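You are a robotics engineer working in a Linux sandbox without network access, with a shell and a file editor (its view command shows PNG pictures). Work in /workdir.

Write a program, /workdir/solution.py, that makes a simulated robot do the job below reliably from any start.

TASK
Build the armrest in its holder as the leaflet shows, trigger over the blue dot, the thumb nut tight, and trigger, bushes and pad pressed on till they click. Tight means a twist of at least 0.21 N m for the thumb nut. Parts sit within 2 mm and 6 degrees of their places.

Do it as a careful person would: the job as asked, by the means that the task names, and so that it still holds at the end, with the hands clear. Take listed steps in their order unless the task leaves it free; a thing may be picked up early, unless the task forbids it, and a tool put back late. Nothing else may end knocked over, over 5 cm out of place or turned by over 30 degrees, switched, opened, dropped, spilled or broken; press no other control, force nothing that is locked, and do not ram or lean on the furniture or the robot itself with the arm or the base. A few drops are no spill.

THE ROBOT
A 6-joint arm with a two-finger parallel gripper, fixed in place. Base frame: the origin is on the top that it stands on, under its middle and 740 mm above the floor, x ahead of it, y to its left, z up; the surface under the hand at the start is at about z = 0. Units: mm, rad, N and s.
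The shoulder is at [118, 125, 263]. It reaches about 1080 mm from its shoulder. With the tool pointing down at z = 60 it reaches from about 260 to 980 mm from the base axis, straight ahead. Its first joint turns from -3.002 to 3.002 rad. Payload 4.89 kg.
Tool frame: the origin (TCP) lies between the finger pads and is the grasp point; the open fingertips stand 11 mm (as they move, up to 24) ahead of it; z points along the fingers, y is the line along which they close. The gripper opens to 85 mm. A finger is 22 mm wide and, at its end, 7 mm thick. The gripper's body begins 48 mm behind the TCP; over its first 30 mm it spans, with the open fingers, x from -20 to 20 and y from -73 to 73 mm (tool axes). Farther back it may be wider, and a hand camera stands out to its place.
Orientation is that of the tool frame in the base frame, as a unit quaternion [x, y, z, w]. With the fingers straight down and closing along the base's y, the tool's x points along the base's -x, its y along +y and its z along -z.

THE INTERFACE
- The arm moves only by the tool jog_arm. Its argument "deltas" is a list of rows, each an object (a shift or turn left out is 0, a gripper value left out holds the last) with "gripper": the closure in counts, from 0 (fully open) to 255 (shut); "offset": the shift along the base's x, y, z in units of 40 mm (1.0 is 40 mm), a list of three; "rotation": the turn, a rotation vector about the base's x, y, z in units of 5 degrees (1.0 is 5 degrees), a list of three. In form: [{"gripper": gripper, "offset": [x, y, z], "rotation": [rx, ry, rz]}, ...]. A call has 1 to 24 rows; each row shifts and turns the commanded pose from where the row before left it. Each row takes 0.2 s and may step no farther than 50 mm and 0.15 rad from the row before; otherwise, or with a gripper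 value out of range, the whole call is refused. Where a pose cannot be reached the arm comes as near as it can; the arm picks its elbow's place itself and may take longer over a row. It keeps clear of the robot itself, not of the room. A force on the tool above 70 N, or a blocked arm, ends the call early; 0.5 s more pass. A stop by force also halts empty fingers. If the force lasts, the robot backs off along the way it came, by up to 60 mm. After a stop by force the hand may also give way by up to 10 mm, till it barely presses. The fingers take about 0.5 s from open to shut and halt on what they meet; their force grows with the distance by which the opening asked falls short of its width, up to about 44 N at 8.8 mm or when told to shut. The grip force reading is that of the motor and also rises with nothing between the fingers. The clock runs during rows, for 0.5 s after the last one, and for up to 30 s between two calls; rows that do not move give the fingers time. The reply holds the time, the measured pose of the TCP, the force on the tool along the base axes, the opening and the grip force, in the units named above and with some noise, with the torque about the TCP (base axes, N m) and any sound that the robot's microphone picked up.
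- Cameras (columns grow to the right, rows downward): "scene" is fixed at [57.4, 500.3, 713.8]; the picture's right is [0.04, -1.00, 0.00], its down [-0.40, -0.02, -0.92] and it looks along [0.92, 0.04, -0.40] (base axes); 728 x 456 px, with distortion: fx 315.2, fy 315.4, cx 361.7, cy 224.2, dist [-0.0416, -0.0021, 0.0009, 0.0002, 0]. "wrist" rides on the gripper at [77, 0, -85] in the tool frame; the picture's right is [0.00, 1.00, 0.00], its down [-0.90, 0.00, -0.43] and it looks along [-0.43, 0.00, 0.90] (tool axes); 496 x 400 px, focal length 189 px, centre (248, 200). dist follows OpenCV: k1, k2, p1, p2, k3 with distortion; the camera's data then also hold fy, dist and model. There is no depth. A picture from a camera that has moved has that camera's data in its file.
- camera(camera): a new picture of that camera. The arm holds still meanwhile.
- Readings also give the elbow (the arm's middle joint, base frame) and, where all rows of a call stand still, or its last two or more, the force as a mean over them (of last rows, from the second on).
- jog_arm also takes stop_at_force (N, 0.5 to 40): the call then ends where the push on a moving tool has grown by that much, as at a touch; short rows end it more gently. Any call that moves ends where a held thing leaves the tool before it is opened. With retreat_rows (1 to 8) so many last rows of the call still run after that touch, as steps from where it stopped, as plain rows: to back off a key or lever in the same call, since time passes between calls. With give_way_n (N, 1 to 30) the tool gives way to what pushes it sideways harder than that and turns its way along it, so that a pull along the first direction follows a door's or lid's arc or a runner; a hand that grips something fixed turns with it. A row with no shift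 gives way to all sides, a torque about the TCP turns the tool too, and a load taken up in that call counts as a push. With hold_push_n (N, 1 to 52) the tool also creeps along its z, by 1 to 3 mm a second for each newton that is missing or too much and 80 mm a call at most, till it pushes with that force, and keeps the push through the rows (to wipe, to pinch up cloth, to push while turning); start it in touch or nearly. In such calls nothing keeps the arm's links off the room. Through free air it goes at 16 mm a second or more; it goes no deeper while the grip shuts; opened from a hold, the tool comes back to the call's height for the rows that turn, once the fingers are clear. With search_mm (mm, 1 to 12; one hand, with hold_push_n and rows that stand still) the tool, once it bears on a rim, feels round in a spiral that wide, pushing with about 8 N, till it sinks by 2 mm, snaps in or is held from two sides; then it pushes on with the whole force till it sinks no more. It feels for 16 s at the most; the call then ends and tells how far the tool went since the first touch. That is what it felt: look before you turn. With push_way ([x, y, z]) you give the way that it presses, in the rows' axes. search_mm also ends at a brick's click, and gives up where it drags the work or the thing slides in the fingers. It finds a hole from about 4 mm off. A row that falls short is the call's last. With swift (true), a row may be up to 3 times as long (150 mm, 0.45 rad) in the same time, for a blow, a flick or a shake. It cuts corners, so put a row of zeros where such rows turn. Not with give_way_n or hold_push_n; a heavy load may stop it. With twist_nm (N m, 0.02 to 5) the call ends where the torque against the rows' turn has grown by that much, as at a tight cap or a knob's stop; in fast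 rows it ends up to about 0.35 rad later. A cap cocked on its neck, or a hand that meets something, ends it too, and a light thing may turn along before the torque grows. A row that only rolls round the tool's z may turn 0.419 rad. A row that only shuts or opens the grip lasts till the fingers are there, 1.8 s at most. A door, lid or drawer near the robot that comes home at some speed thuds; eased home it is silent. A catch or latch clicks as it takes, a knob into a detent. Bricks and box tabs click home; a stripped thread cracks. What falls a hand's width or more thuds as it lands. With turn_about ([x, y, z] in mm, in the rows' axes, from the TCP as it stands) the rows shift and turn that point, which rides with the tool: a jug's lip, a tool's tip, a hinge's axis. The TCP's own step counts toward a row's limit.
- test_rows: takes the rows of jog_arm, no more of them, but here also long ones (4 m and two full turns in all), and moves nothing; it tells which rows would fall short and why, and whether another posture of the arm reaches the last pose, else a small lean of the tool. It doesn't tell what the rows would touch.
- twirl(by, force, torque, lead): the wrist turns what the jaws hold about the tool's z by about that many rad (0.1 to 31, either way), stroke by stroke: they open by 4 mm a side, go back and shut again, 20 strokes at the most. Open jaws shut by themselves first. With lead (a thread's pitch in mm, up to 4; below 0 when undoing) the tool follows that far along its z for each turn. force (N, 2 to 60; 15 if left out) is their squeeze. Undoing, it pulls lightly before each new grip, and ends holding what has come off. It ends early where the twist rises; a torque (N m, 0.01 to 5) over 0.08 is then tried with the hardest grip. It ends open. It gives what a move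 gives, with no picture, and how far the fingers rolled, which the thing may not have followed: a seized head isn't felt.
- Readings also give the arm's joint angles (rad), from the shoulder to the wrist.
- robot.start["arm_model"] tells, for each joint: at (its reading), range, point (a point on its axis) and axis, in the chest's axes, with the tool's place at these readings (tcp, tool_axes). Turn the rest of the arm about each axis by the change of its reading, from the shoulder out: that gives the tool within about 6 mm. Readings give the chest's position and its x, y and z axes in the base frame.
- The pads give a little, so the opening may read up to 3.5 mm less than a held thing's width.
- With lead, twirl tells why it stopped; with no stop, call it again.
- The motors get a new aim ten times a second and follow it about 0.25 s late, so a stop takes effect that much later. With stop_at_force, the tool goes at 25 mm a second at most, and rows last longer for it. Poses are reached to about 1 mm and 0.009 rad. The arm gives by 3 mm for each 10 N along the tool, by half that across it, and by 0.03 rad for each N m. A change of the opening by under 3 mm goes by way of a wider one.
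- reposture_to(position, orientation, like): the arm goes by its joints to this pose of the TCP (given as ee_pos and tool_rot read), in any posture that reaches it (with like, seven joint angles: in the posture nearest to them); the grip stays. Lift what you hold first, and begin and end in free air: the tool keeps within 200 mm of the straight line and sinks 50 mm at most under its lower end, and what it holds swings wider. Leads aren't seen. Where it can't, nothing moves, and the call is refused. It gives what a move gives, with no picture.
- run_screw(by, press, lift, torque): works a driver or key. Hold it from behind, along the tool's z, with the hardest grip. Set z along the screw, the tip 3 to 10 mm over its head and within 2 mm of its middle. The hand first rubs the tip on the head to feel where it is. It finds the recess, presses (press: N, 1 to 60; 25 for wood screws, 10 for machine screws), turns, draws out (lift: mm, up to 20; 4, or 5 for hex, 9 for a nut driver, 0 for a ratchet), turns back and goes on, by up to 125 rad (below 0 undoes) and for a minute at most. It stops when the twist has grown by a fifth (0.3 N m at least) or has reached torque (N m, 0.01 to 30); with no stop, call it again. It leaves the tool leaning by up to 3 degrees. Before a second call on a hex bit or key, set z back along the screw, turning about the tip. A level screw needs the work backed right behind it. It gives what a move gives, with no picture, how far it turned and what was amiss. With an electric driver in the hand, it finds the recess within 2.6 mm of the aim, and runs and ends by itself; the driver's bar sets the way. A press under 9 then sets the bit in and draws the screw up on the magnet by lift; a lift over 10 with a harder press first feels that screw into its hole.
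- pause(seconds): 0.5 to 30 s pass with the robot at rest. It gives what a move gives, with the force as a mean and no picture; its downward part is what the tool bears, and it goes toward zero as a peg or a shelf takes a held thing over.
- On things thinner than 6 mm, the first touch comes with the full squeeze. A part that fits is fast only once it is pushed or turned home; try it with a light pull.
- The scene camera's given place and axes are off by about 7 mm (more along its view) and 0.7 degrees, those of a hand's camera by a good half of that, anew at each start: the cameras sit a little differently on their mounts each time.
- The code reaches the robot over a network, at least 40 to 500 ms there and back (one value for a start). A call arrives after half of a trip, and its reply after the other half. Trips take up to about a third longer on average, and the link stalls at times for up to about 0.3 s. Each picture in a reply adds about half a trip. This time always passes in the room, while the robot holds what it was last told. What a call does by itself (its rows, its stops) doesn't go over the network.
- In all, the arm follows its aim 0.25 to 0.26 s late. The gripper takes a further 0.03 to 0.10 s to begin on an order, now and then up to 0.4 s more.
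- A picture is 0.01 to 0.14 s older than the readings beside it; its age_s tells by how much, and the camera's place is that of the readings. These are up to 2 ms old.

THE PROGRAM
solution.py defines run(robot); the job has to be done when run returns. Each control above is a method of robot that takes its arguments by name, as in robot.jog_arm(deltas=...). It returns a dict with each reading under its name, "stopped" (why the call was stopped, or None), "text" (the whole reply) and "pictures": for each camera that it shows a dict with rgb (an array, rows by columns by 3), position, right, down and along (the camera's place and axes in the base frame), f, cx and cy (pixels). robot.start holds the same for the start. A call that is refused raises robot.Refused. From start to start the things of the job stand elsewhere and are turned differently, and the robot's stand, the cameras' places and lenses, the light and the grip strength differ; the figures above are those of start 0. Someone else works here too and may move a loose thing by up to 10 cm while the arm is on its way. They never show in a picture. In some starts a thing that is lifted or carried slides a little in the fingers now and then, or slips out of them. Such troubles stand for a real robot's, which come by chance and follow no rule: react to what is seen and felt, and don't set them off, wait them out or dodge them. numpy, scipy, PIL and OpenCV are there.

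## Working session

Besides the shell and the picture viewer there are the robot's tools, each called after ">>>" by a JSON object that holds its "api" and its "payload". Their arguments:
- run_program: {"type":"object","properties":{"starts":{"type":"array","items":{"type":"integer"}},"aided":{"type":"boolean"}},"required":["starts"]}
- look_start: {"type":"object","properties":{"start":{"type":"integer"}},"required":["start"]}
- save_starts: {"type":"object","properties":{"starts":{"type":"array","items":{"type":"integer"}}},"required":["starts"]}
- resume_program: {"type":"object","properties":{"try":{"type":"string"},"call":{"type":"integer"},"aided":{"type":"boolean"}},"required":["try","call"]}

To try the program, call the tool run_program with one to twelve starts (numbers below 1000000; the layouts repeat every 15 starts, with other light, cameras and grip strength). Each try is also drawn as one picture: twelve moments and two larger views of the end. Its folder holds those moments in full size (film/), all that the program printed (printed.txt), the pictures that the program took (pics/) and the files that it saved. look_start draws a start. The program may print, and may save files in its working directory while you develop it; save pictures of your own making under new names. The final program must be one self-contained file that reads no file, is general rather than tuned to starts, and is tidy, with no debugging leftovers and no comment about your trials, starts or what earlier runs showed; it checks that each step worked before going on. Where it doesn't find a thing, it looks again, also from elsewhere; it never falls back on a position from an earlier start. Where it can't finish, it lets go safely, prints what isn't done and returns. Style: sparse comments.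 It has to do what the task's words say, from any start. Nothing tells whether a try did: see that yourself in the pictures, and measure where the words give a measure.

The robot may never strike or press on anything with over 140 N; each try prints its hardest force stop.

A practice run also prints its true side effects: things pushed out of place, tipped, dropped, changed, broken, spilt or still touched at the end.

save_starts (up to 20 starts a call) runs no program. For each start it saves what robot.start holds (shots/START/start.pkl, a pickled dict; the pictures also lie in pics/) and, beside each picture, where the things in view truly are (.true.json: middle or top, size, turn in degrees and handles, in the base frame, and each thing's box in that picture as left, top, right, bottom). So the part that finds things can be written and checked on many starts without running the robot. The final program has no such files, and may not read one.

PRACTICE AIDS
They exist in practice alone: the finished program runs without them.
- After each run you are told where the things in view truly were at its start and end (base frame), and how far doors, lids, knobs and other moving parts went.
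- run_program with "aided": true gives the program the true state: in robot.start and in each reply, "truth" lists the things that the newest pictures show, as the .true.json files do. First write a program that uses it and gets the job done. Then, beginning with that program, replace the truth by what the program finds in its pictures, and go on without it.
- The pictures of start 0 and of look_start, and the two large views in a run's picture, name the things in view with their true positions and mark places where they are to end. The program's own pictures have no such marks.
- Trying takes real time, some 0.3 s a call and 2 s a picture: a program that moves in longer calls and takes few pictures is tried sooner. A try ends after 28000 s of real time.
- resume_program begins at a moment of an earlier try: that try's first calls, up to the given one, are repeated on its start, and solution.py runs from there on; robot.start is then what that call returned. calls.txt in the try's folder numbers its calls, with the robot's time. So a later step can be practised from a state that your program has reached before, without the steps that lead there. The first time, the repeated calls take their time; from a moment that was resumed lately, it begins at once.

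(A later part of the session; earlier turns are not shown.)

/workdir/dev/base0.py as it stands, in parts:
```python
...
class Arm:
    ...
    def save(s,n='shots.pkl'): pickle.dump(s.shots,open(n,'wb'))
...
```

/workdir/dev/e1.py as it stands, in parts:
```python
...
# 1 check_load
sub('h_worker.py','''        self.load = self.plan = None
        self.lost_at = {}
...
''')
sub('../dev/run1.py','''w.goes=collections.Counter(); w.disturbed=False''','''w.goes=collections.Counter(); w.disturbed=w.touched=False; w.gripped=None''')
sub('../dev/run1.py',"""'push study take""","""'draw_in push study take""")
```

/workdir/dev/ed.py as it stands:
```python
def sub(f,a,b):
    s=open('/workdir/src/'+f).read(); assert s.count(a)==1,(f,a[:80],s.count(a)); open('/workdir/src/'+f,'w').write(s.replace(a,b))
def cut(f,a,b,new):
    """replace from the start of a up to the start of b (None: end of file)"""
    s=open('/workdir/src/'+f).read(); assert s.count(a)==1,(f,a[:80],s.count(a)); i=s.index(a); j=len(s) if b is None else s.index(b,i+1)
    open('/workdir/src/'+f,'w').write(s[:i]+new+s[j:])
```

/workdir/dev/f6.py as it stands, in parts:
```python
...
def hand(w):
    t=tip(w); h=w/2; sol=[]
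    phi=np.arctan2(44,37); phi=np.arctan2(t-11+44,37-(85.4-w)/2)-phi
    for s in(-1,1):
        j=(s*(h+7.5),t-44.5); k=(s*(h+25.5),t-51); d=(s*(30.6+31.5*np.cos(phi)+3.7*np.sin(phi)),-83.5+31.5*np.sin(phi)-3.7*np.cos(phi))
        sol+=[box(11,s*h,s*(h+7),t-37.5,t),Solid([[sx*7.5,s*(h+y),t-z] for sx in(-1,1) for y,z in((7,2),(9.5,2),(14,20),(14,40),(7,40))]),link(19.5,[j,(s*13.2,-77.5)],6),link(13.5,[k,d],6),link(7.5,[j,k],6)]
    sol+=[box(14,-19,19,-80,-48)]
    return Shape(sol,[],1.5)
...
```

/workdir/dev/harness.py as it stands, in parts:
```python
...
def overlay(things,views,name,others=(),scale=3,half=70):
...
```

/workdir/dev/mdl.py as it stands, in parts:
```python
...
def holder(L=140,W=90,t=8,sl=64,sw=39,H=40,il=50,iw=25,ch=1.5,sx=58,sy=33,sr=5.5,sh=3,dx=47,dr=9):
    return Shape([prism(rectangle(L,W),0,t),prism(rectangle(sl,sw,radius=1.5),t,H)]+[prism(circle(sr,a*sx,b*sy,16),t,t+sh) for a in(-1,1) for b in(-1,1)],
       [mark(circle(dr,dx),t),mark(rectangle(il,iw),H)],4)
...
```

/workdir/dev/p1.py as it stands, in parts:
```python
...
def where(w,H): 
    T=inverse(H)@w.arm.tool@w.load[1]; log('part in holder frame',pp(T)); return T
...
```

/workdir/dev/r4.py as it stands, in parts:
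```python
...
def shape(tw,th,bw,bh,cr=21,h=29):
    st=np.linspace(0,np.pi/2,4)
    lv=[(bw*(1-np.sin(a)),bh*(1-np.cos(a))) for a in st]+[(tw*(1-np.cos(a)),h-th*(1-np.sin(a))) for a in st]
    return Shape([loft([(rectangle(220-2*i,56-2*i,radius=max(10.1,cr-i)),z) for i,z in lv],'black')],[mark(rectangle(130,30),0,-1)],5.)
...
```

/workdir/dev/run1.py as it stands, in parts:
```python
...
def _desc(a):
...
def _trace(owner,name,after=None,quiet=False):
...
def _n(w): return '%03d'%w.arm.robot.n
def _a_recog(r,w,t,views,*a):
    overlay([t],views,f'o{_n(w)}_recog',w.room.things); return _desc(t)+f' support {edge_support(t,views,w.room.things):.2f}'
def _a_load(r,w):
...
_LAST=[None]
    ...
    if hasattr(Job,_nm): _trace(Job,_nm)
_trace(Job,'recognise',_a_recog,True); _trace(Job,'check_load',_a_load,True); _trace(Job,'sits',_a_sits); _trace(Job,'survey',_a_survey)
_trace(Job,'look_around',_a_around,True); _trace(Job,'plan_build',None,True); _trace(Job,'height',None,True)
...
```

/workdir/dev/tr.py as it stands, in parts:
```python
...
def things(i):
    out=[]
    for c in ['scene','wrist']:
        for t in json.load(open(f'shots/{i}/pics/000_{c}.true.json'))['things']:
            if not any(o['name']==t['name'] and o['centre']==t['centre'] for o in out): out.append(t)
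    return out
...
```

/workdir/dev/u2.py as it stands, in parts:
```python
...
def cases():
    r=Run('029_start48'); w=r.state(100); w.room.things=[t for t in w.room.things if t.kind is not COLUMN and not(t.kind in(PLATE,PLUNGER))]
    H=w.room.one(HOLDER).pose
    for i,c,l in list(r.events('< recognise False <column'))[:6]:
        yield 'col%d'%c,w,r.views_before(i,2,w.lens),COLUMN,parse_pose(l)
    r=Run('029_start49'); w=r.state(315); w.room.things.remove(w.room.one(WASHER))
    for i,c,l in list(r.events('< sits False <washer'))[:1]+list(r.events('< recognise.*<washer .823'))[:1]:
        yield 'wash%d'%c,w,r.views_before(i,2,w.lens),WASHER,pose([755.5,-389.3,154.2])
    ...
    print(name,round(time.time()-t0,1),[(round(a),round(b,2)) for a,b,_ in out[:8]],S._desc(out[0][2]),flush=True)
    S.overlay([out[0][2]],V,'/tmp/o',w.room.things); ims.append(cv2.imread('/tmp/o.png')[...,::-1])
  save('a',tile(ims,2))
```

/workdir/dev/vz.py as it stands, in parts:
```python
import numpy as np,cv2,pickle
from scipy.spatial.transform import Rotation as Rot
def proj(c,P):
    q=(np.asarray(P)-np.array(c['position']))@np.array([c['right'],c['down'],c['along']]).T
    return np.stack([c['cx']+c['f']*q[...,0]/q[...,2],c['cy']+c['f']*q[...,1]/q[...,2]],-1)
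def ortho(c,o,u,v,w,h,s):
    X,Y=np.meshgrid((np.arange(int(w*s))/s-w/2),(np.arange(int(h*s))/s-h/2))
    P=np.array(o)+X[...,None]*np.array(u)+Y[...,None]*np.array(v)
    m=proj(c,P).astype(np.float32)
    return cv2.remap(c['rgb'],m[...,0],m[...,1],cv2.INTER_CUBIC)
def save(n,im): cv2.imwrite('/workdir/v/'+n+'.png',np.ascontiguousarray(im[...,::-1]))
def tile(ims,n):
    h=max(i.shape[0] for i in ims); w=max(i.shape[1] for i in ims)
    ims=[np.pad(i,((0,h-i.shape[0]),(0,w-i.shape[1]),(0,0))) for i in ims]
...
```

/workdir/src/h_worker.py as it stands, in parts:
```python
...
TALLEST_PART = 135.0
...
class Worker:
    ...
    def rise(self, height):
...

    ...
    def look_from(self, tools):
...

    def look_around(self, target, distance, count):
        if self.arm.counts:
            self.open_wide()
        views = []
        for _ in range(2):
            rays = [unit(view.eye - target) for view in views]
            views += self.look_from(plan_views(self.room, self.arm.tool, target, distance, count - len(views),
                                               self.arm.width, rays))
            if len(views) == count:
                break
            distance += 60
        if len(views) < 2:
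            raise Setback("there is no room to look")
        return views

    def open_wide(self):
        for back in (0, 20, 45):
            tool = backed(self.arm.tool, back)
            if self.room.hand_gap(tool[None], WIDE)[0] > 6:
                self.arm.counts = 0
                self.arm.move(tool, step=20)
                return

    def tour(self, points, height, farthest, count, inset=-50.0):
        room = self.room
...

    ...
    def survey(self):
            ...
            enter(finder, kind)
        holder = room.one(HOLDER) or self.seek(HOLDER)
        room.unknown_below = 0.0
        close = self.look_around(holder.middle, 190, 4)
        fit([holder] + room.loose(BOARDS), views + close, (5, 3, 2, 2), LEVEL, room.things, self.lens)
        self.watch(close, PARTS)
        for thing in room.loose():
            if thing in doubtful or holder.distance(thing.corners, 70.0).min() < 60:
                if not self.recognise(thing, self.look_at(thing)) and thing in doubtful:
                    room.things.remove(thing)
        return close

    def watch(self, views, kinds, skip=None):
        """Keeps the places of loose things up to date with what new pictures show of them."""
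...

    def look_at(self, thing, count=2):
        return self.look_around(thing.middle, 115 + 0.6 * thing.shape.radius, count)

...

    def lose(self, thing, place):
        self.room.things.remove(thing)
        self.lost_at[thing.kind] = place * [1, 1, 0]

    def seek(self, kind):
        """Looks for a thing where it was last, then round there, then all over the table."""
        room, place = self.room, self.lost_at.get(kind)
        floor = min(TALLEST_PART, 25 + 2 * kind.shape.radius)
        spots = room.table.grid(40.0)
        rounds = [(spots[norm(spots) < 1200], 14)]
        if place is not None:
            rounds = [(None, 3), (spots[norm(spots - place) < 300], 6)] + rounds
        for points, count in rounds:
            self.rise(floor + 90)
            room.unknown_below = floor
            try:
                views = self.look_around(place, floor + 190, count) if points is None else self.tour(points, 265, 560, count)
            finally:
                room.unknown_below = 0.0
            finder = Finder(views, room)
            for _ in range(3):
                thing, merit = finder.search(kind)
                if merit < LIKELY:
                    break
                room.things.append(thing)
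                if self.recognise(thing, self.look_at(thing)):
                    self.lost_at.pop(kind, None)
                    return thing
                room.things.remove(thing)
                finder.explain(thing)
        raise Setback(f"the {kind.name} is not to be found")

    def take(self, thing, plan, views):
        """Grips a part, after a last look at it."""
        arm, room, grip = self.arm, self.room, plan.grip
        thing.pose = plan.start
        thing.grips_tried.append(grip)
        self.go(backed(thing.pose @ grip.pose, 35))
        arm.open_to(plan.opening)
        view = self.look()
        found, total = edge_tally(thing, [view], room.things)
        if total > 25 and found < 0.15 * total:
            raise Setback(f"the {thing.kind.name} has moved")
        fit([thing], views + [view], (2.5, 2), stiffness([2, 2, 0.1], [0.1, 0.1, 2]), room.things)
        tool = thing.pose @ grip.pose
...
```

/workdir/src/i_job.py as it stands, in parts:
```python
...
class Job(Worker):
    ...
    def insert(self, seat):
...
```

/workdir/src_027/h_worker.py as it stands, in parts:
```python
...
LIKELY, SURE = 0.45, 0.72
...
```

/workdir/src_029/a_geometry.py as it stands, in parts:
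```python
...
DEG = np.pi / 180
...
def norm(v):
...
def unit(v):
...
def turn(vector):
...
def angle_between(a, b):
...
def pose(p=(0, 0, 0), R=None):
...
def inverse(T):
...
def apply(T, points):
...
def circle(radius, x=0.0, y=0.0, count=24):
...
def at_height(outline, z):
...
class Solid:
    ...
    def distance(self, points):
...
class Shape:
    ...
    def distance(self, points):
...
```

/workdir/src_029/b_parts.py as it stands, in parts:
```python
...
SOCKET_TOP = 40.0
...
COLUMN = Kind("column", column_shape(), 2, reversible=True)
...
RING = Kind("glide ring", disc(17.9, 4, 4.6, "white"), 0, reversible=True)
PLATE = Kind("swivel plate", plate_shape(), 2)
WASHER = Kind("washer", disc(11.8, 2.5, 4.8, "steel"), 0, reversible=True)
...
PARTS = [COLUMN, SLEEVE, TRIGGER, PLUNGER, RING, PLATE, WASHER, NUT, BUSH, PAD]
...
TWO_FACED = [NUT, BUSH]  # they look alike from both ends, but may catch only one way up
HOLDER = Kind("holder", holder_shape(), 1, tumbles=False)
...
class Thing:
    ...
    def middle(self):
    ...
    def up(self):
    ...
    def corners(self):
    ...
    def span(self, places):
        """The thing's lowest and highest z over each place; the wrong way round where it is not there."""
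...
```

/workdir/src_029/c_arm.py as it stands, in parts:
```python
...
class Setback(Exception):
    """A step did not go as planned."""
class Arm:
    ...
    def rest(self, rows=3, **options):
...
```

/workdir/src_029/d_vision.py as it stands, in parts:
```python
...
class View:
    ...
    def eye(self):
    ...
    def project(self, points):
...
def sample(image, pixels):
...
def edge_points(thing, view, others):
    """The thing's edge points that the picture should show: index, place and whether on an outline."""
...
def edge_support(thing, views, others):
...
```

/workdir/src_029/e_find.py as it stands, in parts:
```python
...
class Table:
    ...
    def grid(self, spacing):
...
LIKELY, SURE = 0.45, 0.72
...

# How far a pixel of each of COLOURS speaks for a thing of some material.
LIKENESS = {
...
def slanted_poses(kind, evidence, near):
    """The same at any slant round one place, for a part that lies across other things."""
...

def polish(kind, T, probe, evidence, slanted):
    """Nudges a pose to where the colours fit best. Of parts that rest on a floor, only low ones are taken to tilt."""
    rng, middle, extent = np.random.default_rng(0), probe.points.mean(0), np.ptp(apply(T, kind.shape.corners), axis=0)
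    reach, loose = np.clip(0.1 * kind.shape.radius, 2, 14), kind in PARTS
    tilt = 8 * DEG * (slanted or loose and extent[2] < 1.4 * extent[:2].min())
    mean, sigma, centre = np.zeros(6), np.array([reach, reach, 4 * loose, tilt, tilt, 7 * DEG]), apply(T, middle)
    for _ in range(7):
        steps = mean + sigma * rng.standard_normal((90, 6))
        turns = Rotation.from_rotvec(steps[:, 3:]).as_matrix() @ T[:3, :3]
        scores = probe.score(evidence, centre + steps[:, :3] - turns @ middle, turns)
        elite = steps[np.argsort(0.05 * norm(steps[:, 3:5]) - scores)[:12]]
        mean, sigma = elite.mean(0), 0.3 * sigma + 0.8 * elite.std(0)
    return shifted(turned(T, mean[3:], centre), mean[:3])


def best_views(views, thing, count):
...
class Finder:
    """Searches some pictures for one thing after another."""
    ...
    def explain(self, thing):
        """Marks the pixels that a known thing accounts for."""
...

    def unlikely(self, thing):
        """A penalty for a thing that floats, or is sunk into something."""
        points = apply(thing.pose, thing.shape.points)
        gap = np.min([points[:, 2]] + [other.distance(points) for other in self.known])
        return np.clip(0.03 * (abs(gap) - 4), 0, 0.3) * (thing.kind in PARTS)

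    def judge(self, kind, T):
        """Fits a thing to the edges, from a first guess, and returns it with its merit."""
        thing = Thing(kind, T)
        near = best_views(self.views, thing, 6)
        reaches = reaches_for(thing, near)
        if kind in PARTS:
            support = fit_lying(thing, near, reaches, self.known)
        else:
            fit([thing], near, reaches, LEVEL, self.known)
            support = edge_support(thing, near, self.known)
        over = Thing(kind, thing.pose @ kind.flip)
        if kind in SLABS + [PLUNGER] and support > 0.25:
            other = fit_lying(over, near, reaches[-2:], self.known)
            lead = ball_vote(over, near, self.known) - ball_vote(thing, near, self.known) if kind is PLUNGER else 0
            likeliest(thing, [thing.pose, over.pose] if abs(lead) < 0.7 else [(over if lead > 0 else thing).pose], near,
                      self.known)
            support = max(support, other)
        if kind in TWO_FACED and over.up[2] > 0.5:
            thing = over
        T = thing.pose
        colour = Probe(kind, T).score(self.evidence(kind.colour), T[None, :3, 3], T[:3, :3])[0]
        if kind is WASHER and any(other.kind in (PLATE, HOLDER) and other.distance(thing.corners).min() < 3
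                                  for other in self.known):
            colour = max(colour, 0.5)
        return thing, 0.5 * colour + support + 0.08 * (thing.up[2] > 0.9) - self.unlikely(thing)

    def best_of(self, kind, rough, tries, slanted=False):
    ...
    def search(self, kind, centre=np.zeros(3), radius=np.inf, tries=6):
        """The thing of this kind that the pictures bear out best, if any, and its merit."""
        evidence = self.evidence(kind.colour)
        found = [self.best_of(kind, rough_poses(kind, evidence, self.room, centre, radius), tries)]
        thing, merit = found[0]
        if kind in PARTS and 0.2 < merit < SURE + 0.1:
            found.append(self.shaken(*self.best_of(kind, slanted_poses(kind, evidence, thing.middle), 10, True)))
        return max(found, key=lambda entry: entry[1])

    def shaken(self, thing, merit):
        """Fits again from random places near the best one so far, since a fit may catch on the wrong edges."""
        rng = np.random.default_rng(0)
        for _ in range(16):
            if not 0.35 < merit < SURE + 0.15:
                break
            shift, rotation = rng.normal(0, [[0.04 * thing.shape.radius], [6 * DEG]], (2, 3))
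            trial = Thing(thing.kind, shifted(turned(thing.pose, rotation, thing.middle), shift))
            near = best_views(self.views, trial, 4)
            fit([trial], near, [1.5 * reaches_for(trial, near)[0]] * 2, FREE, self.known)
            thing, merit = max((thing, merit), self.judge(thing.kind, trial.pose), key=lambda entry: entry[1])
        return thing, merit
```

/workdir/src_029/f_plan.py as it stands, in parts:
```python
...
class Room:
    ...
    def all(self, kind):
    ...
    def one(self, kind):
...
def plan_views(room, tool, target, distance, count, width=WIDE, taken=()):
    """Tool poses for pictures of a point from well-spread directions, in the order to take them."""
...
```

```bash
cd /workdir/dev && cat > u3.py <<'EOF'
from u2 import *
ims=[]
for name,w,V,kind,T in cases():
    if name.startswith('col') and len(ims)>=2: continue
    t=Thing(kind,T)
    for v in V:
        c=v.project(t.middle); r=45 if kind is WASHER else 110; sc=400/(2*r)
        ims.append(cv2.warpAffine(v.rgb,np.array([[sc,0,200-sc*c[0]],[0,sc,200-sc*c[1]]]),(400,400),flags=cv2.INTER_CUBIC))
save('a',tile(ims,3))
EOF
python3 u3.py; grep -n -e '^ *[<>!]' ../runs/029_start49/log.txt | grep -v -e look_around -e height | sed -n '/washer/,$p' | awk '/try_step seat\(washer/{f=1} f' | cut -c1-170 | head -90
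```

```text
615:> try_step seat(washer,0)
616:  > study <washer [613.09, -249.17, 23.8] up[-0.0, -0.0]+ yaw47.0>
622:    < recognise True <washer [614.12, -247.01, 23.8] up[-0.0, 0.0]+ yaw54.7> support 0.67 cpu0
623:  < study [2]  cpu1
624:  < plan_build Plan(c1.4 w24 pt[0.0, 0.0, 1.25] tcp[0.0, 0.0, 22.0] lean0/0 open42.0/42.0 goal[755.42, -389.03, 157.5] up[0.0, -0.2]+ yaw-44.4)  cpu0
625:  > take <washer [614.12, -247.01, 23.8] up[-0.0, 0.0]+ yaw54.7> Plan(c1.4 w24 pt[0.0, 0.0, 1.25] tcp[0.0, 0.0, 22.0] lean0/0 open42.0/42.0 goal[755.42, -389.03, 157.
636:  < take None  cpu0
637:  > comes_free 25.00
639:  < comes_free True  cpu0
640:  > insert seat(washer,0)
643:    < check_load View held [2.13, -0.06, 35.94] up[-47.3, 0.0]- yaw180.0 nominal [0.0, 0.0, 22.0] up[0.0, 0.0]- yaw180.0 support 0.54 cpu0
646:    < check_load View held [2.1, -0.06, 35.92] up[-47.4, 0.0]- yaw180.0 nominal [0.0, 0.0, 22.0] up[0.0, 0.0]- yaw180.0 support 0.20 cpu0
647:    < follow None <sleeve [755.93, -389.02, 56.5] up[0.1, -0.3]+ yaw-44.9> cpu0
650:    < check_load View held [2.1, -0.06, 35.92] up[-47.4, 0.0]- yaw180.0 nominal [0.0, 0.0, 22.0] up[0.0, 0.0]- yaw180.0 support 0.15 cpu0
651:    < follow None <sleeve [756.14, -389.42, 56.36] up[0.0, -0.1]+ yaw-45.1> cpu0
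655:    > feel_in seat(washer,0) 3.00
660:    < feel_in True  cpu0
661:  < insert None  cpu1
662:  > let_go 
665:  < let_go None  cpu0
666:  > sits <washer [755.88, -389.9, 156.12] up[-0.4, -0.1]+ yaw-45.0> seat(washer,0)
673:    < follow None <sleeve [755.24, -388.84, 56.36] up[0.1, -0.2]+ yaw-44.5> cpu0
674:  < sits False <washer [755.56, -389.34, 154.23] up[0.2, -0.2]+ yaw-44.5> off[0.2, -0.2, -0.1] support 0.19 cpu0
675:< try_step None  cpu2
676:> try_step seat(washer,0)
677:  > undone <washer [755.56, -389.34, 154.23] up[0.2, -0.2]+ yaw-44.5> seat(washer,0)
678:  < undone False  cpu0
679:  > study <washer [755.56, -389.34, 154.23] up[0.2, -0.2]+ yaw-44.5>
685:    < recognise True <washer [823.88, -456.03, 146.95] up[-24.8, 25.0]- yaw116.9> support 0.63 cpu3
691:    < recognise False <washer [823.88, -456.03, 146.95] up[-24.8, 25.0]- yaw116.9> support 0.11 cpu4
692:    > lose <washer [823.88, -456.03, 146.95] up[-24.8, 25.0]- yaw116.9> [823.3, -455.5, 145.9]
693:    < lose None  cpu0
694:  ! study SETBACK the washer is not where it was
695:! try_step SETBACK the washer is not where it was
696:> recover 
697:< recover None  cpu0
698:> try_step seat(washer,0)
699:  > seek washer
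726:    < recognise False <washer [552.58, -511.91, 11.8] up[0.0, -0.0]+ yaw21.6> support 0.35 cpu3
732:    < recognise False <washer [814.15, -435.73, 148.7] up[10.7, -18.9]+ yaw46.5> support 0.26 cpu4
738:    < recognise False <washer [553.24, -513.07, 11.8] up[0.0, 0.0]+ yaw53.1> support 0.42 cpu3
775:    < recognise False <washer [852.77, -389.56, -0.2] up[0.0, 0.0]+ yaw139.3> support 0.31 cpu4
782:    < recognise True <washer [812.18, -398.41, 3.08] up[-15.6, -15.2]+ yaw25.2> support 0.54 cpu3
783:  < seek <washer [812.18, -398.41, 3.08] up[-15.6, -15.2]+ yaw25.2>  cpu43
784:  > undone <washer [812.18, -398.41, 3.08] up[-15.6, -15.2]+ yaw25.2> seat(washer,0)
785:    > sits <swivel plate [755.05, -388.76, 147.98] up[-0.3, -0.4]+ yaw-45.0> seat(swivel plate,0)
791:      < follow None <sleeve [756.14, -388.34, 56.32] up[-0.1, -0.1]+ yaw-44.9> cpu0
792:    < sits True <swivel plate [755.25, -388.65, 148.38] up[-0.5, -0.6]+ yaw-45.0> off[-0.8, -0.3, 1.1] support 0.69 cpu0
793:  < undone False  cpu0
794:  > study <washer [812.18, -398.41, 3.08] up[-15.6, -15.2]+ yaw25.2>
801:    < recognise True <washer [819.97, -393.58, 5.65] up[-30.7, -31.2]+ yaw3.8> support 0.55 cpu3
802:  < study [2]  cpu3
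803:  < plan_build None  cpu0
804:  > set_aside <washer [819.97, -393.58, 5.65] up[-30.7, -31.2]+ yaw3.8> [2]
805:    < plan_aside None  cpu0
806:    > clear_way <washer [819.97, -393.58, 5.65] up[-30.7, -31.2]+ yaw3.8> [819.3, -394.3, 6.5] function 0
807:      < plan_aside None  cpu0
808:      < plan_aside None  cpu0
809:    < clear_way False  cpu0
810:    > push <washer [819.97, -393.58, 5.65] up[-30.7, -31.2]+ yaw3.8> None
811:    < push False  cpu0
812:    > clear_way <washer [819.97, -393.58, 5.65] up[-30.7, -31.2]+ yaw3.8> [819.3, -394.3, 6.5] function 0
813:    < clear_way False  cpu0
814:    > push <washer [819.97, -393.58, 5.65] up[-30.7, -31.2]+ yaw3.8> None
815:    < push False  cpu0
816:  < set_aside False  cpu1
817:! try_step SETBACK the hand cannot get at the washer
818:> recover 
819:< recover None  cpu0
820:> try_step seat(washer,0)
821:  > study <washer [819.97, -393.58, 5.65] up[-30.7, -31.2]+ yaw3.8>
827:    < recognise False <washer [819.97, -393.58, 5.65] up[-30.7, -31.2]+ yaw3.8> support 0.26 cpu3
828:    > lose <washer [819.97, -393.58, 5.65] up[-30.7, -31.2]+ yaw3.8> [819.3, -394.3, 6.5]
829:    < lose None  cpu0
830:  ! study SETBACK the washer is not where it was
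831:! try_step SETBACK the washer is not where it was
832:> recover 
833:< recover None  cpu0
834:> try_step seat(washer,0)
835:  > seek washer
851:    < recognise False <washer [533.81, 283.95, 3.59] up[-4.9, 7.1]+ yaw-136.2> support 0.00 cpu0
858:    < recognise True <washer [857.85, -390.71, -0.2] up[0.0, 0.0]+ yaw-118.1> support 0.60 cpu3
859:  < seek <washer [857.85, -390.71, -0.2] up[0.0, 0.0]+ yaw-118.1>  cpu9
860:  > study <washer [857.85, -390.71, -0.2] up[0.0, 0.0]+ yaw-118.1>
867:    < recognise False <washer [857.85, -390.71, -0.2] up[0.0, 0.0]+ yaw-118.1> support 0.51 cpu3
868:    > lose <washer [857.85, -390.71, -0.2] up[0.0, 0.0]+ yaw-118.1> [857.9, -390.7, 1.1]
869:    < lose None  cpu0
870:  ! study SETBACK the washer is not where it was
871:! try_step SETBACK the washer is not where it was
872:> recover 
```

View /workdir/v/a.png

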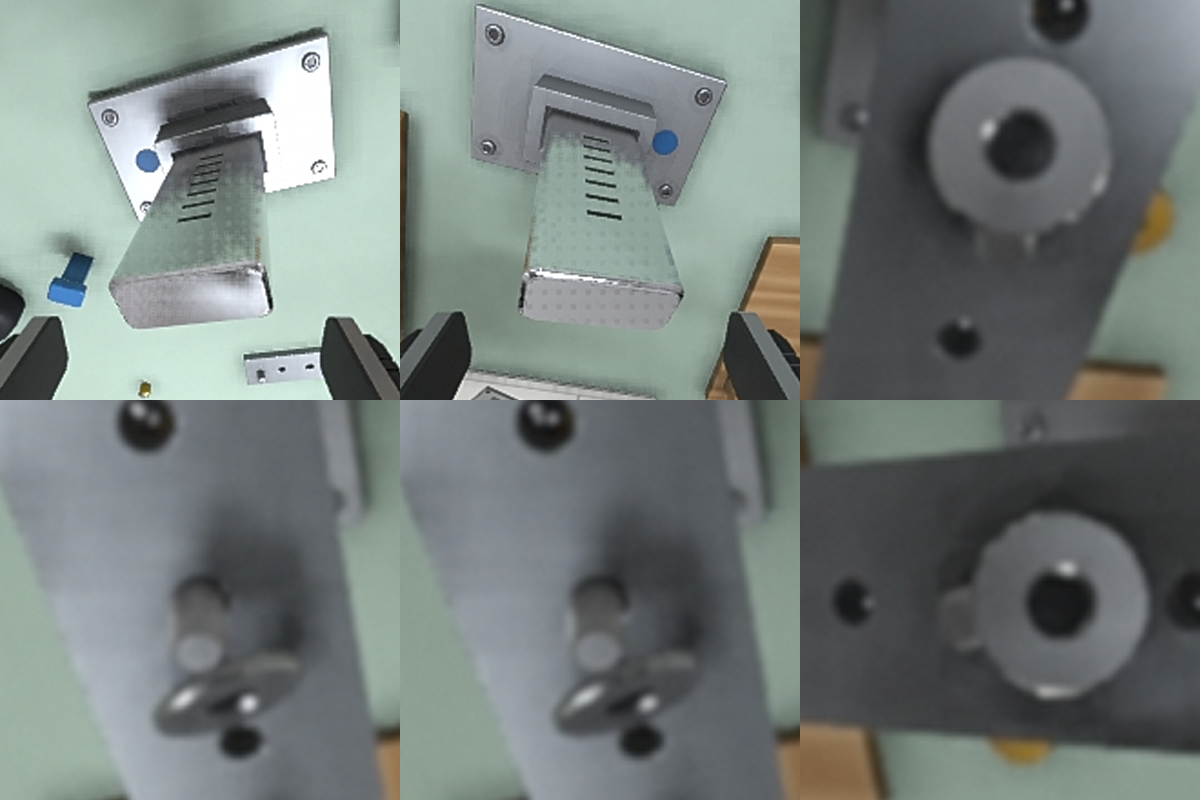

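```bash
cd /workdir/dev && ls ../runs/029_start49/ | grep recog | tail -22 | tr '\n' ' '; grep -n -B1 -e 'recognise True <washer' ../runs/029_start49/log.txt | grep -e '#' -e recog | cut -c1-120; cat sh2.py
```

```text
o125_recog.png o156_recog.png o191_recog.png o222_recog.png o253_recog.png o283_recog.png o288_recog.png o319_recog.png o351_recog.png o355_recog.png o379_recog.png o383_recog.png o387_recog.png o422_recog.png o427_recog.png o436_recog.png o440_recog.png o453_recog.png o458_recog.png o463_recog.png o475_recog.png o480_recog.png 622:    < recognise True <washer [614.12, -247.01, 23.8] up[-0.0, 0.0]+ yaw54.7> support 0.67 cpu0
685:    < recognise True <washer [823.88, -456.03, 146.95] up[-24.8, 25.0]- yaw116.9> support 0.63 cpu3
782:    < recognise True <washer [812.18, -398.41, 3.08] up[-15.6, -15.2]+ yaw25.2> support 0.54 cpu3
801:    < recognise True <washer [819.97, -393.58, 5.65] up[-30.7, -31.2]+ yaw3.8> support 0.55 cpu3
858:    < recognise True <washer [857.85, -390.71, -0.2] up[0.0, 0.0]+ yaw-118.1> support 0.60 cpu3
890:    < recognise True <washer [810.22, -397.08, 2.94] up[-12.9, -15.2]+ yaw21.6> support 0.55 cpu4
import sys,glob,cv2,numpy as np
sys.path.insert(0,'/workdir/dev')
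from vz import *
ims=[]
for a in sys.argv[1:]:
    r,n=a.split(':'); d=sorted(glob.glob('/workdir/runs/'+r+'*'))[-1]
    for f in sorted(glob.glob(f'{d}/{n}*.png')):
        im=cv2.imread(f)[...,::-1]; ims+=[im[:,i:i+400] for i in range(0,im.shape[1],400)] if im.shape[1]%400==0 else [im]
save('a',tile(ims,4 if ims[0].shape[1]==400 else 3))
```

```bash
cd /workdir/dev && python3 sh2.py 029_start49:o351 029_start49:o427 029_start49:o440 029_start49:o458
```

```text
(no output)
```

View /workdir/v/a.png

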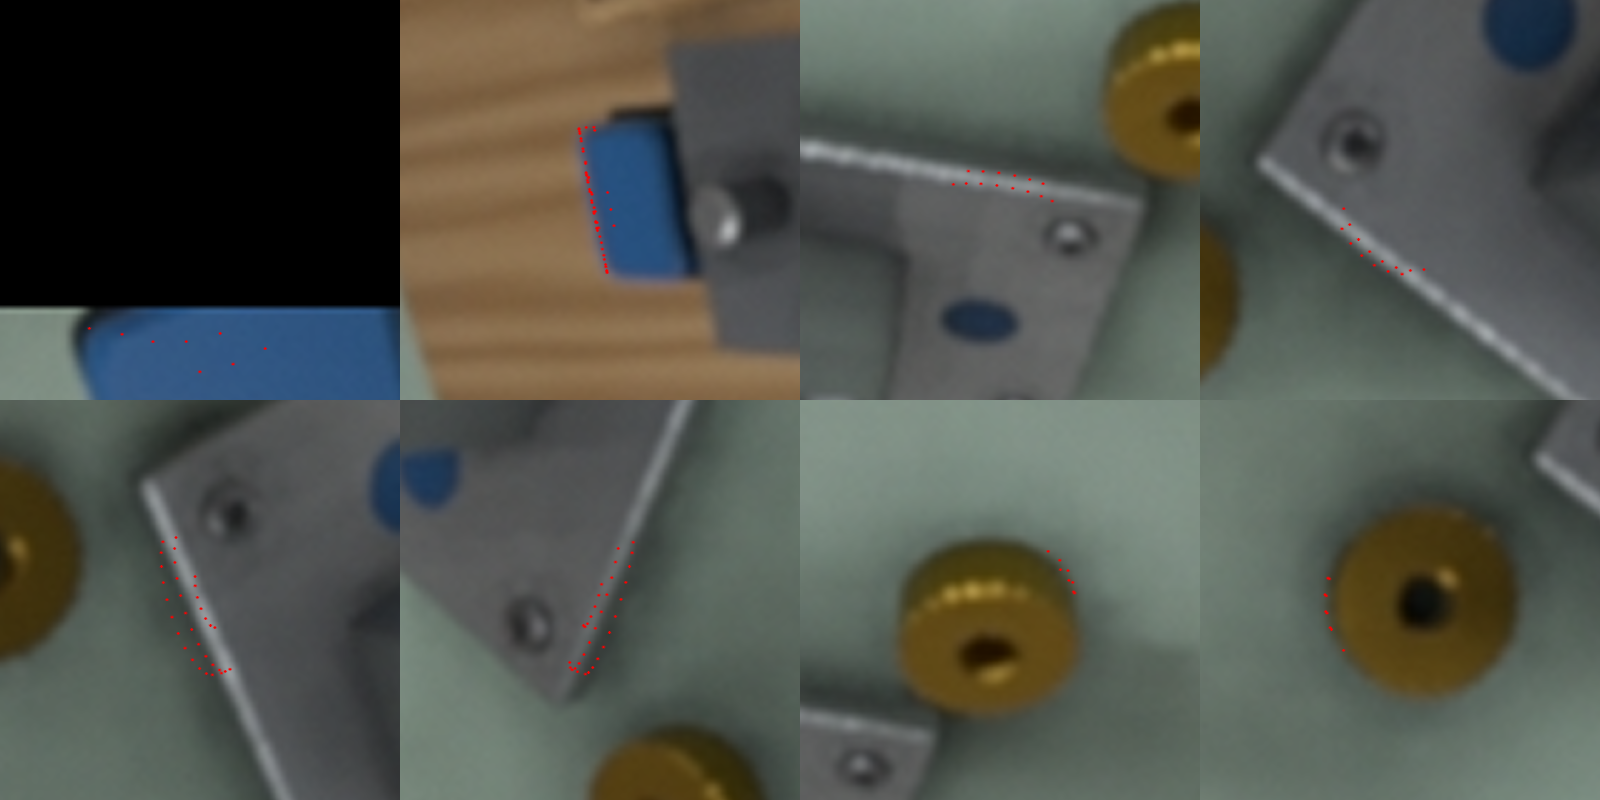

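```bash
cd /workdir/dev && cat > e2.py <<'EOF'
from ed import *
sub('e_find.py','''def polish(kind, T, probe, evidence, slanted):''','''def perched_poses(base, known, centre, radius):
    """Poses in which the washer could rest on a thing, flat or leaning on what stands there."""
    corner = base.corners.min(0) - 30
    cells = np.moveaxis(np.indices(np.ptp(base.corners, axis=0)[:2].astype(int) + 60), 0, -1)
    places = cells.reshape(-1, 2) + corner[:2]
    ground = np.max([np.where(low < base.middle[2] + 20, high, 0).clip(0)
                     for low, high in (thing.span(places) for thing in known)], 0)
    spots = np.flatnonzero((base.span(places)[1] > 0) & (norm(places - centre[:2]) < radius)
                           & (cells.sum(2).ravel() % 2 == 0))
    face, found = at_height(np.vstack([circle(11.5, count=20), circle(8.5, count=14), circle(5.5, count=8)]), 0), []
    for tilt, heading in [(0, 0)] + list(itertools.product(range(12, 75, 12), range(0, 360, 15))):
        R = turn(Z * heading * DEG) @ turn(Y * tilt * DEG)
        points = face @ R.T
        heights = ground[spots[:, None] + np.round(points[:, :2]).astype(int) @ [cells.shape[1], 1]] - points[:, 2]
        borne = (heights > heights.max(1, keepdims=True) - 2.5) @ (points[:, :2] @ circle(1, count=8).T > -1.5)
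        found.append(np.tile(pose(R=R), (borne.all(1).sum(), 1, 1)))
        found[-1][:, :3, 3] = np.column_stack([places[spots], heights.max(1)])[borne.all(1)]
    return np.concatenate(found)


def wedged_poses(holder, count=6000):
    """Random poses of the column part way into the holder's socket."""
    rng, poses = np.random.default_rng(0), np.tile(np.eye(4), (count, 1, 1))
    poses[:, :3, :3] = Rotation.from_rotvec(rng.normal(0, [6, 6, 2], (count, 3)) * DEG).as_matrix()
    poses[:, :3, 3] = rng.normal(Z * SOCKET_TOP, 1, (count, 3)) - poses[:, :3, 2] * rng.uniform(0, 32, (count, 1))
    return holder.pose @ poses


def outline_scores(shape, poses, view, known):
    """For many poses at once, how well a shape's edges lie along those in a picture that no known thing explains."""
    dx, dy = (cv2.Sobel(view.smooth, cv2.CV_32F, *order) / 8 for order in [(1, 0), (0, 1)])
    doubled = np.dstack([(dx * dx - dy * dy).sum(2), 2 * (dx * dy).sum(2)])
    explained = view.hand.copy()
    for thing in known:
        index, points, _ = edge_points(thing, view, known)
        ends = points[:, None] + [[-2], [2]] * (thing.shape.tangents[index] @ thing.pose[:3, :3].T)[:, None]
        cv2.polylines(explained, np.round(view.project(ends)).astype(np.int32), False, 1, 2)
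    strength = np.clip(np.sqrt(norm(doubled) / (view.smooth.mean(2) + 10)) / 1.3 - 0.2, 0, 1) * (explained == 0)
    image = cv2.GaussianBlur((unit(doubled) * strength[..., None]).astype(np.float32), (0, 0), 1.2)
    image[[0, -1]] = image[:, [0, -1]] = 0
    some, scores = np.s_[::1 + len(shape.points) // 100], []
    for T in np.array_split(inverse(view.camera) @ poses, 1 + len(poses) // 2000):
        points, along, n1, n2 = (v[some] @ np.swapaxes(T[:, :3, :3], 1, 2)
                                 for v in (shape.points, shape.tangents, shape.n1, shape.n2))
        points += T[:, None, :3, 3]
        front1, front2 = (np.einsum("ijk,ijk->ij", points, n) < 0 for n in (n1, n2))
        flat = points[..., :2] / np.maximum(points[..., 2:], 5)
        u, v = np.moveaxis(along[..., :2] - flat * along[..., 2:], -1, 0)
        cosine, sine = np.moveaxis(sample(image, view.centre + view.f * flat), -1, 0)
        agreement = (cosine * (v * v - u * u) - sine * 2 * u * v) / (np.hypot(u, v) + 1e-6)
        scores.append((agreement * ((front1 != front2) | shape.sharp[some] & front1)) @ shape.weights[some])
    return np.concatenate(scores)


def polish(kind, T, probe, evidence, slanted):''')
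cut('e_find.py','''    def unlikely(self, thing):''','''    def judge(''','''    def unlikely(self, thing):
        """A penalty for a thing that floats, or is sunk into something."""
        points = apply(thing.pose, thing.shape.points)
        gaps = np.min([points[:, 2]] + [other.distance(points).clip(0 if thing.kind is COLUMN and other.kind is HOLDER
                                                                    else -25) for other in self.known], 0)
        sunk = np.mean(gaps < -1.5) * (thing.kind in (RING, WASHER))
        return (np.clip(0.03 * (abs(gaps.min()) - 4), 0, 0.3) + sunk) * (thing.kind in PARTS)

''')
sub('e_find.py','''        if kind is WASHER and any(other.kind in (PLATE, HOLDER) and other.distance(thing.corners).min() < 3
                                  for other in self.known):''','''        if any(other.kind in ALIKE_GROUND.get(kind, []) and other.distance(thing.corners).min() < 3
               for other in self.known):''')
sub('e_find.py','''# How far a pixel of each''','''# Steel parts that may come to rest on other steel, where only edges tell them apart.
ALIKE_GROUND = {WASHER: [PLATE, HOLDER], COLUMN: [HOLDER]}

# How far a pixel of each''')
sub('e_find.py','''            found.append(self.shaken(*self.best_of(kind, slanted_poses(kind, evidence, thing.middle), 10, True)))
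        return max(found, key=lambda entry: entry[1])
''','''            found.append(self.shaken(*self.best_of(kind, slanted_poses(kind, evidence, thing.middle), 10, True)))
        for base in self.known if merit < SURE + 0.2 else []:
            if base.kind in ALIKE_GROUND.get(kind, []):
                found += self.by_edges(kind, base, centre, radius)
        return max(found, key=lambda entry: entry[1])

    def by_edges(self, kind, base, centre, radius):
        """The best fits, with their merits, of a part that may be on or in this base."""
        poses = wedged_poses(base) if kind is COLUMN else perched_poses(base, self.known, centre, radius)
        poses, found = poses[norm(poses[:, :2, 3] - centre[:2]) < radius], []
        views = best_views(self.views, base, 4) if len(poses) else []
        scores = sum(outline_scores(kind.shape, poses, view, self.known) for view in views)
        for _ in range(6 if views else 0):
            best = poses[scores.argmax()]
            found.append(self.judge(kind, best))
            alike = angle_between(poses[:, :3, 2], best[:3, 2]) * kind.shape.radius < 4
            scores[alike & (norm(poses[:, :3, 3] - best[:3, 3]) < 4)] = -np.inf
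        return found
''')
EOF
python3 e2.py && cd .. && dev/mkd.sh && cd dev && cat > u4.py <<'EOF'
from u2 import *
ims=[]; allv={}
def test(name,w,V,kind,T):
    t0=time.time(); f=Finder(V,w.room); res=[]
    for base in f.known:
        if base.kind in ALIKE_GROUND[kind]:
            n=len(wedged_poses(base) if kind is COLUMN else perched_poses(base,f.known,T[:3,3],140))
            r=f.by_edges(kind,base,T[:3,3],140); res+=r; print('   ',base.kind.name,n,[round(m,2) for _,m in r])
    t,m=max(res,key=lambda e:e[1])
    print(name,round(time.time()-t0,1),round(m,2),S._desc(t),round(edge_support(t,V,w.room.things),2),flush=True)
    S.overlay([t],V[:4],'/tmp/o',w.room.things); im=cv2.imread('/tmp/o.png')[...,::-1]; ims.extend(im[:,i:i+400] for i in range(0,im.shape[1],400))
for name,w,V,kind,T in cases():
    if name.startswith('wash') or len(ims)<8: test(name,w,V,kind,T)
save('a',tile(ims,4))
EOF
python3 u4.py
```

```text
    holder 6000 [np.float64(0.98), np.float64(0.74), np.float64(0.8), np.float64(0.7), np.float64(0.79), np.float64(0.73)]
col150 0.8 0.98 <column [529.35, 121.17, 30.1] up[6.2, 1.5]+ yaw44.5> 0.69
    holder 6000 [np.float64(1.02), np.float64(0.78), np.float64(0.8), np.float64(0.84), np.float64(0.85), np.float64(0.77)]
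col167 0.8 1.02 <column [528.56, 121.07, 30.43] up[6.6, 1.6]+ yaw44.9> 0.73
    holder 6000 [np.float64(1.03), np.float64(0.86), np.float64(0.72), np.float64(0.6), np.float64(0.92), np.float64(0.67)]
col199 0.8 1.03 <column [529.47, 120.94, 30.14] up[6.0, 1.6]+ yaw45.0> 0.74
    holder 6000 [np.float64(0.99), np.float64(0.73), np.float64(0.73), np.float64(0.7), np.float64(0.79), np.float64(0.73)]
col210 0.8 0.99 <column [529.54, 121.07, 30.02] up[6.0, 1.5]+ yaw44.6> 0.7
    holder 135821 [np.float64(0.65), np.float64(0.43), np.float64(0.63), np.float64(0.33), np.float64(0.61), np.float64(0.6)]
    swivel plate 76301 [np.float64(0.82), np.float64(0.82), np.float64(0.8), np.float64(0.46), np.float64(0.5), np.float64(0.37)]
wash347 7.1 0.82 <washer [746.57, -381.42, 163.06] up[-32.8, 17.7]+ yaw174.2> 0.61
    holder 135821 [np.float64(0.33), np.float64(-0.96), np.float64(-0.96), np.float64(0.33), np.float64(0.33), np.float64(-0.95)]
    swivel plate 76301 [np.float64(0.82), np.float64(0.76), np.float64(0.81), np.float64(0.5), np.float64(0.25), np.float64(0.47)]
wash351 7.4 0.82 <washer [746.48, -381.31, 162.29] up[-28.8, 17.5]+ yaw151.3> 0.61
```

View /workdir/v/a.png

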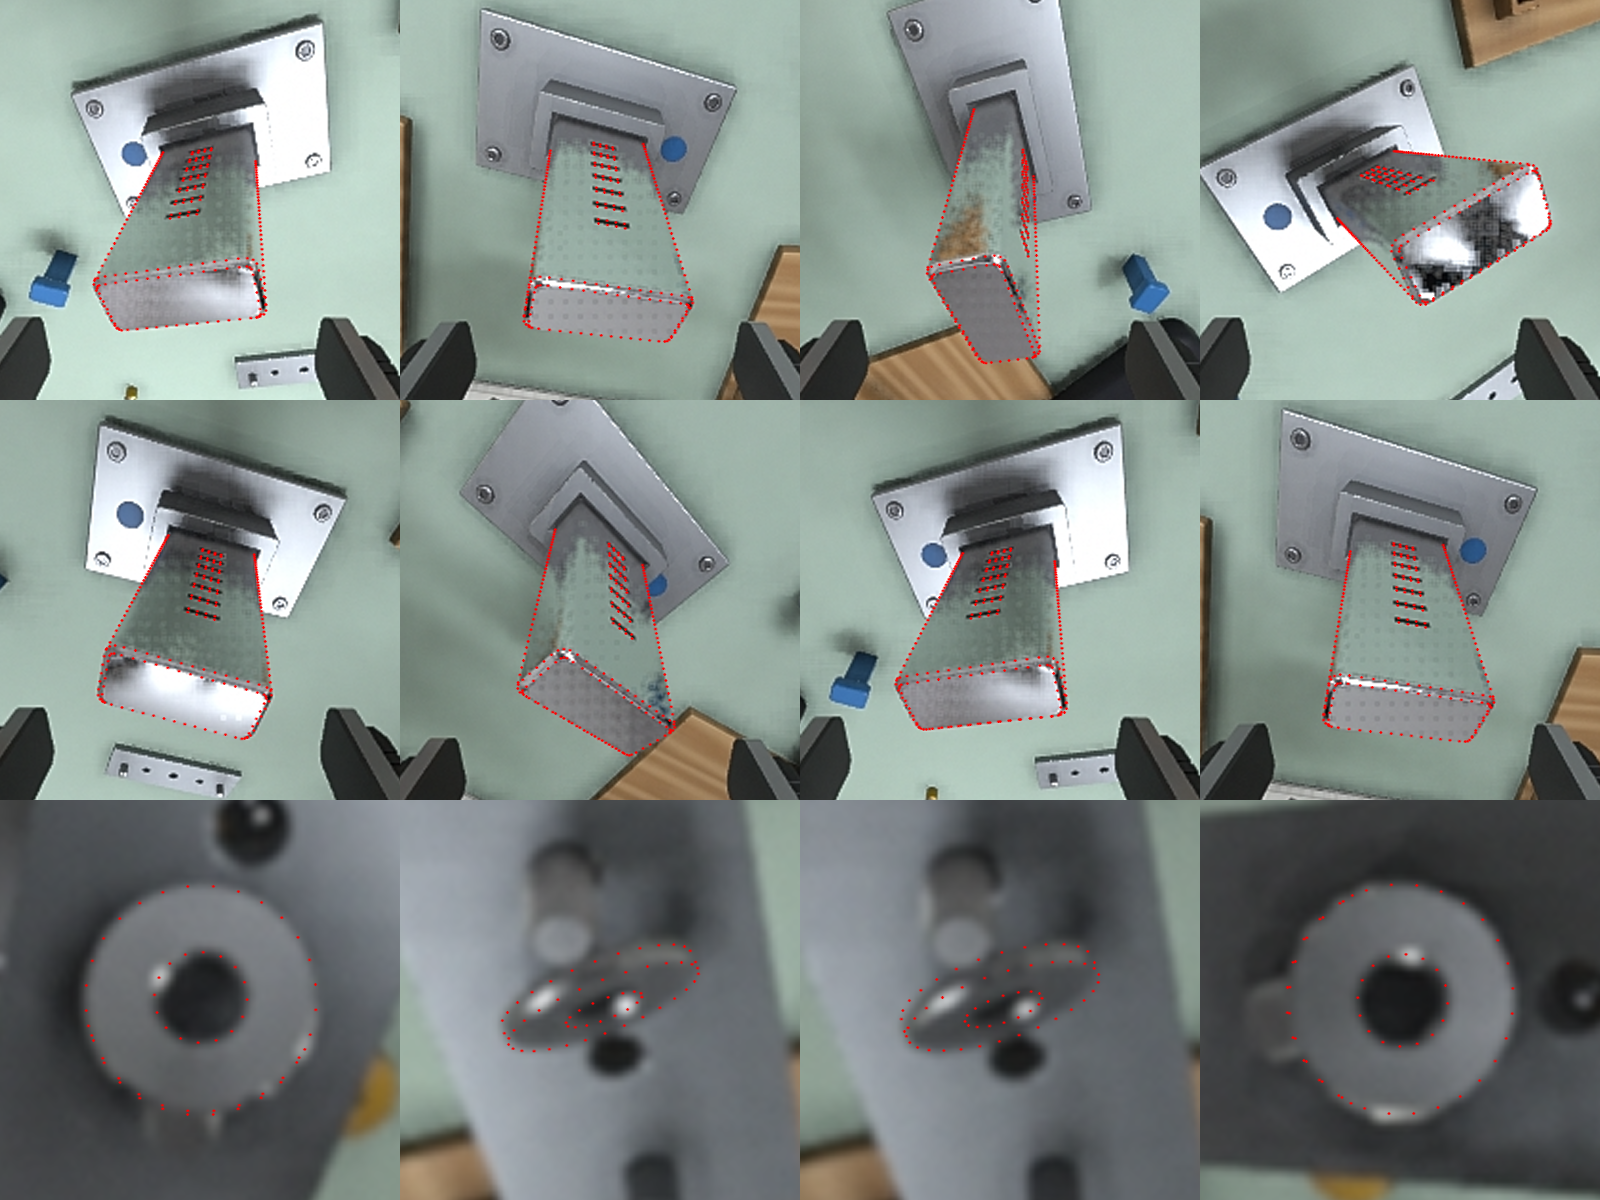

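```bash
cd /workdir/dev && cat > e3.py <<'EOF'
from ed import *
cut('h_worker.py','''    def look_around(self, target''','''    def open_wide(''','''    def look_around(self, target, distance, count, earlier=()):
        """Adds pictures of a point to the earlier ones till there are so many."""
        if self.arm.counts:
            self.open_wide()
        views = list(earlier)
        for _ in range(2):
            rays = [unit(view.eye - target) for view in views]
            views += self.look_from(plan_views(self.room, self.arm.tool, target, distance, count - len(views),
                                               self.arm.width, rays))
            if len(views) == count:
                break
            distance += 60
        if len(views) < 2:
            raise Setback("there is no room to look")
        return views

''')
sub('h_worker.py','''if not self.recognise(thing, self.look_at(thing)) and thing in doubtful:''','''if not self.recognise(thing) and thing in doubtful:''')
cut('h_worker.py','''    def look_at(self, thing, count=2):''','''    def lose(''','''    def look_at(self, thing, count=2, earlier=()):
        return self.look_around(thing.middle, 115 + 0.6 * thing.shape.radius, count, earlier)

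    def recognise(self, thing):
        """Fits a thing to close pictures, however it lies there, and returns them if it is in them.
        Two pictures may deceive, so more are taken if the fit is weak or the thing seems to lean."""
        kind, first, views = thing.kind, thing.pose, []
        for count in (2, 4):
            views = self.look_at(thing, count, views)
            self.watch(views, PARTS, thing)
            finder = Finder(views, self.room, [thing])
            found = [finder.judge(kind, thing.pose), finder.search(kind, thing.middle, 15 + 0.3 * thing.shape.radius, 4)]
            if max(merit for _, merit in found) < SURE + 0.1:
                found.append(finder.search(kind, thing.middle, 140))
            best, merit = max(found, key=lambda entry: entry[1])
            if merit < LIKELY:
                break
            thing.pose = best.pose @ kind.flip if kind in TWO_FACED and best.up @ first[:3, 2] < -0.5 else best.pose
            if merit > SURE + 0.1 and min(abs(abs(thing.up[2]) - abs(rest[2, 2])) for rest in kind.rests) < 0.003:
                break
        if merit < SURE:
            thing.pose = first
        return views if merit >= SURE else []

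    def study(self, thing):
        """Takes close pictures of a loose part to learn its exact pose, and returns them."""
        for _ in range(3):
            last = thing.middle
            views = self.recognise(thing)
            if not views:
                self.lose(thing, last)
                break
            if norm(thing.middle - last) < 30 or len(views) > 2 and norm(thing.middle - views[-1].eye) < 170:
                return views
        raise Setback(f"the {thing.kind.name} is not where it was")

''')
cut('h_worker.py','''    def seek(self, kind):''','''    def take(''','''    def seek(self, kind):
        """Looks for a thing where it was last, then round there, on the armrest, and all over the table."""
        room, place = self.room, self.lost_at.get(kind)
        floor = min(TALLEST_PART, 25 + 2 * kind.shape.radius)
        spots = room.table.grid(40.0)
        rounds = [lambda: self.tour(spots[norm(spots) < 1200], 265, 560, 14)]
        if place is not None:
            rounds[:0] = [lambda: self.look_around(place, floor + 190, 3),
                          lambda: self.tour(spots[norm(spots - place) < 300], 265, 560, 6)]
        if any(thing.built_in for thing in room.things):
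            top = room.one(HOLDER).pose[:3, 3] + Z * max(thing.corners[:, 2].max() for thing in room.things
                                                         if thing.built_in)
            near = place is not None and norm((top - place)[:2]) < 120
            rounds.insert(0 if near else -1, lambda: self.look_around(top - 15 * Z, floor + 150, 3))
        for look in rounds:
            self.rise(floor + 90)
            room.unknown_below = floor
            try:
                views = look()
            except Setback:
                continue
            finally:
                room.unknown_below = 0.0
            thing = self.pick_out(kind, Finder(views, room))
            if thing:
                self.lost_at.pop(kind, None)
                return thing
        raise Setback(f"the {kind.name} is not to be found")

    def pick_out(self, kind, finder):
        """Takes a closer look at what seems to be a thing of this kind, and enters it if it is one."""
        for _ in range(3):
            thing, merit = finder.search(kind)
            if merit < LIKELY:
                break
            self.room.things.append(thing)
            with contextlib.suppress(Setback):
                if self.recognise(thing):
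                    return thing
            self.room.things.remove(thing)
            finder.explain(thing)
        return None

''')
sub('../dev/run1.py','''def _a_recog(r,w,t,views,*a):
''','''def _a_recog(r,w,t,*a):
    views=_LAST[0]
''')
sub('../dev/run1.py','''_trace(Job,'recognise',_a_recog,True)''','''_trace(Job,'recognise',_a_recog,True); _trace(Finder,'search',None,True)''')
EOF
python3 e3.py && cd .. && dev/mkd.sh && cat dev/q14.py && grep -n checkpoint runs/029_start48/log.txt runs/029_start58/log.txt | cut -c1-120
```

```text
# survey regression
from rp import *
import time
for pre in sys.argv[1:]:
    r=Run(pre); w=r.state(0); truth=list(w.room.things)
    i1=[i for i,c,l in r.events('< look_around')][0]
    idx=[k for k,c in enumerate(r.cams) if c[0]<i1][:-4]
    V=[loadview(r.files[k],w.lens,r.cams[k][2]) for k in idx]
    w.room.things=w.room.loose(BOARDS); f=Finder(V,w.room); out=[]; t0=time.time()
    for kind in SURVEY_ORDER:
        t,m=f.search(kind)
        if m>LIKELY:
            w.room.things.append(t); f.explain(t)
            o=min([x for x in truth if x.kind is kind],key=lambda x:norm(x.middle-t.middle),default=None)
            d=norm(o.middle-t.middle) if o else -1; a=np.degrees(min(angle_between(o.up,s*t.up) for s in (1,-1))) if o else 0
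            if m<.82 or d>3 or d<0 or a>10: out.append(f'{kind.name} {m:.2f} d{d:.0f} a{a:.0f}')
        elif any(x.kind is kind for x in truth): out.append(f'{kind.name} MISSED {m:.2f}')
    print(pre,len(V),f'{time.time()-t0:.0f}s',' | '.join(out),flush=True)
runs/029_start48/log.txt:88:==== checkpoint column after call 54  cpu 58
runs/029_start58/log.txt:88:==== checkpoint column after call 54  cpu 61
runs/029_start58/log.txt:201:==== checkpoint sleeve after call 108  cpu 69
runs/029_start58/log.txt:624:==== checkpoint trigger after call 296  cpu 113
runs/029_start58/log.txt:693:==== checkpoint ball plunger after call 332  cpu 114
runs/029_start58/log.txt:753:==== checkpoint ball plunger after call 363  cpu 119
runs/029_start58/log.txt:1134:==== checkpoint glide ring after call 551  cpu 133
runs/029_start58/log.txt:1194:==== checkpoint swivel plate after call 582  cpu 134
runs/029_start58/log.txt:1260:==== checkpoint washer after call 613  cpu 137
runs/029_start58/log.txt:1320:==== checkpoint thumb nut after call 644  cpu 139
runs/029_start58/log.txt:1383:==== checkpoint pad bush after call 677  cpu 142
runs/029_start58/log.txt:1503:==== checkpoint pad bush after call 742  cpu 149
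runs/029_start58/log.txt:1572:==== checkpoint arm pad after call 778  cpu 150
```

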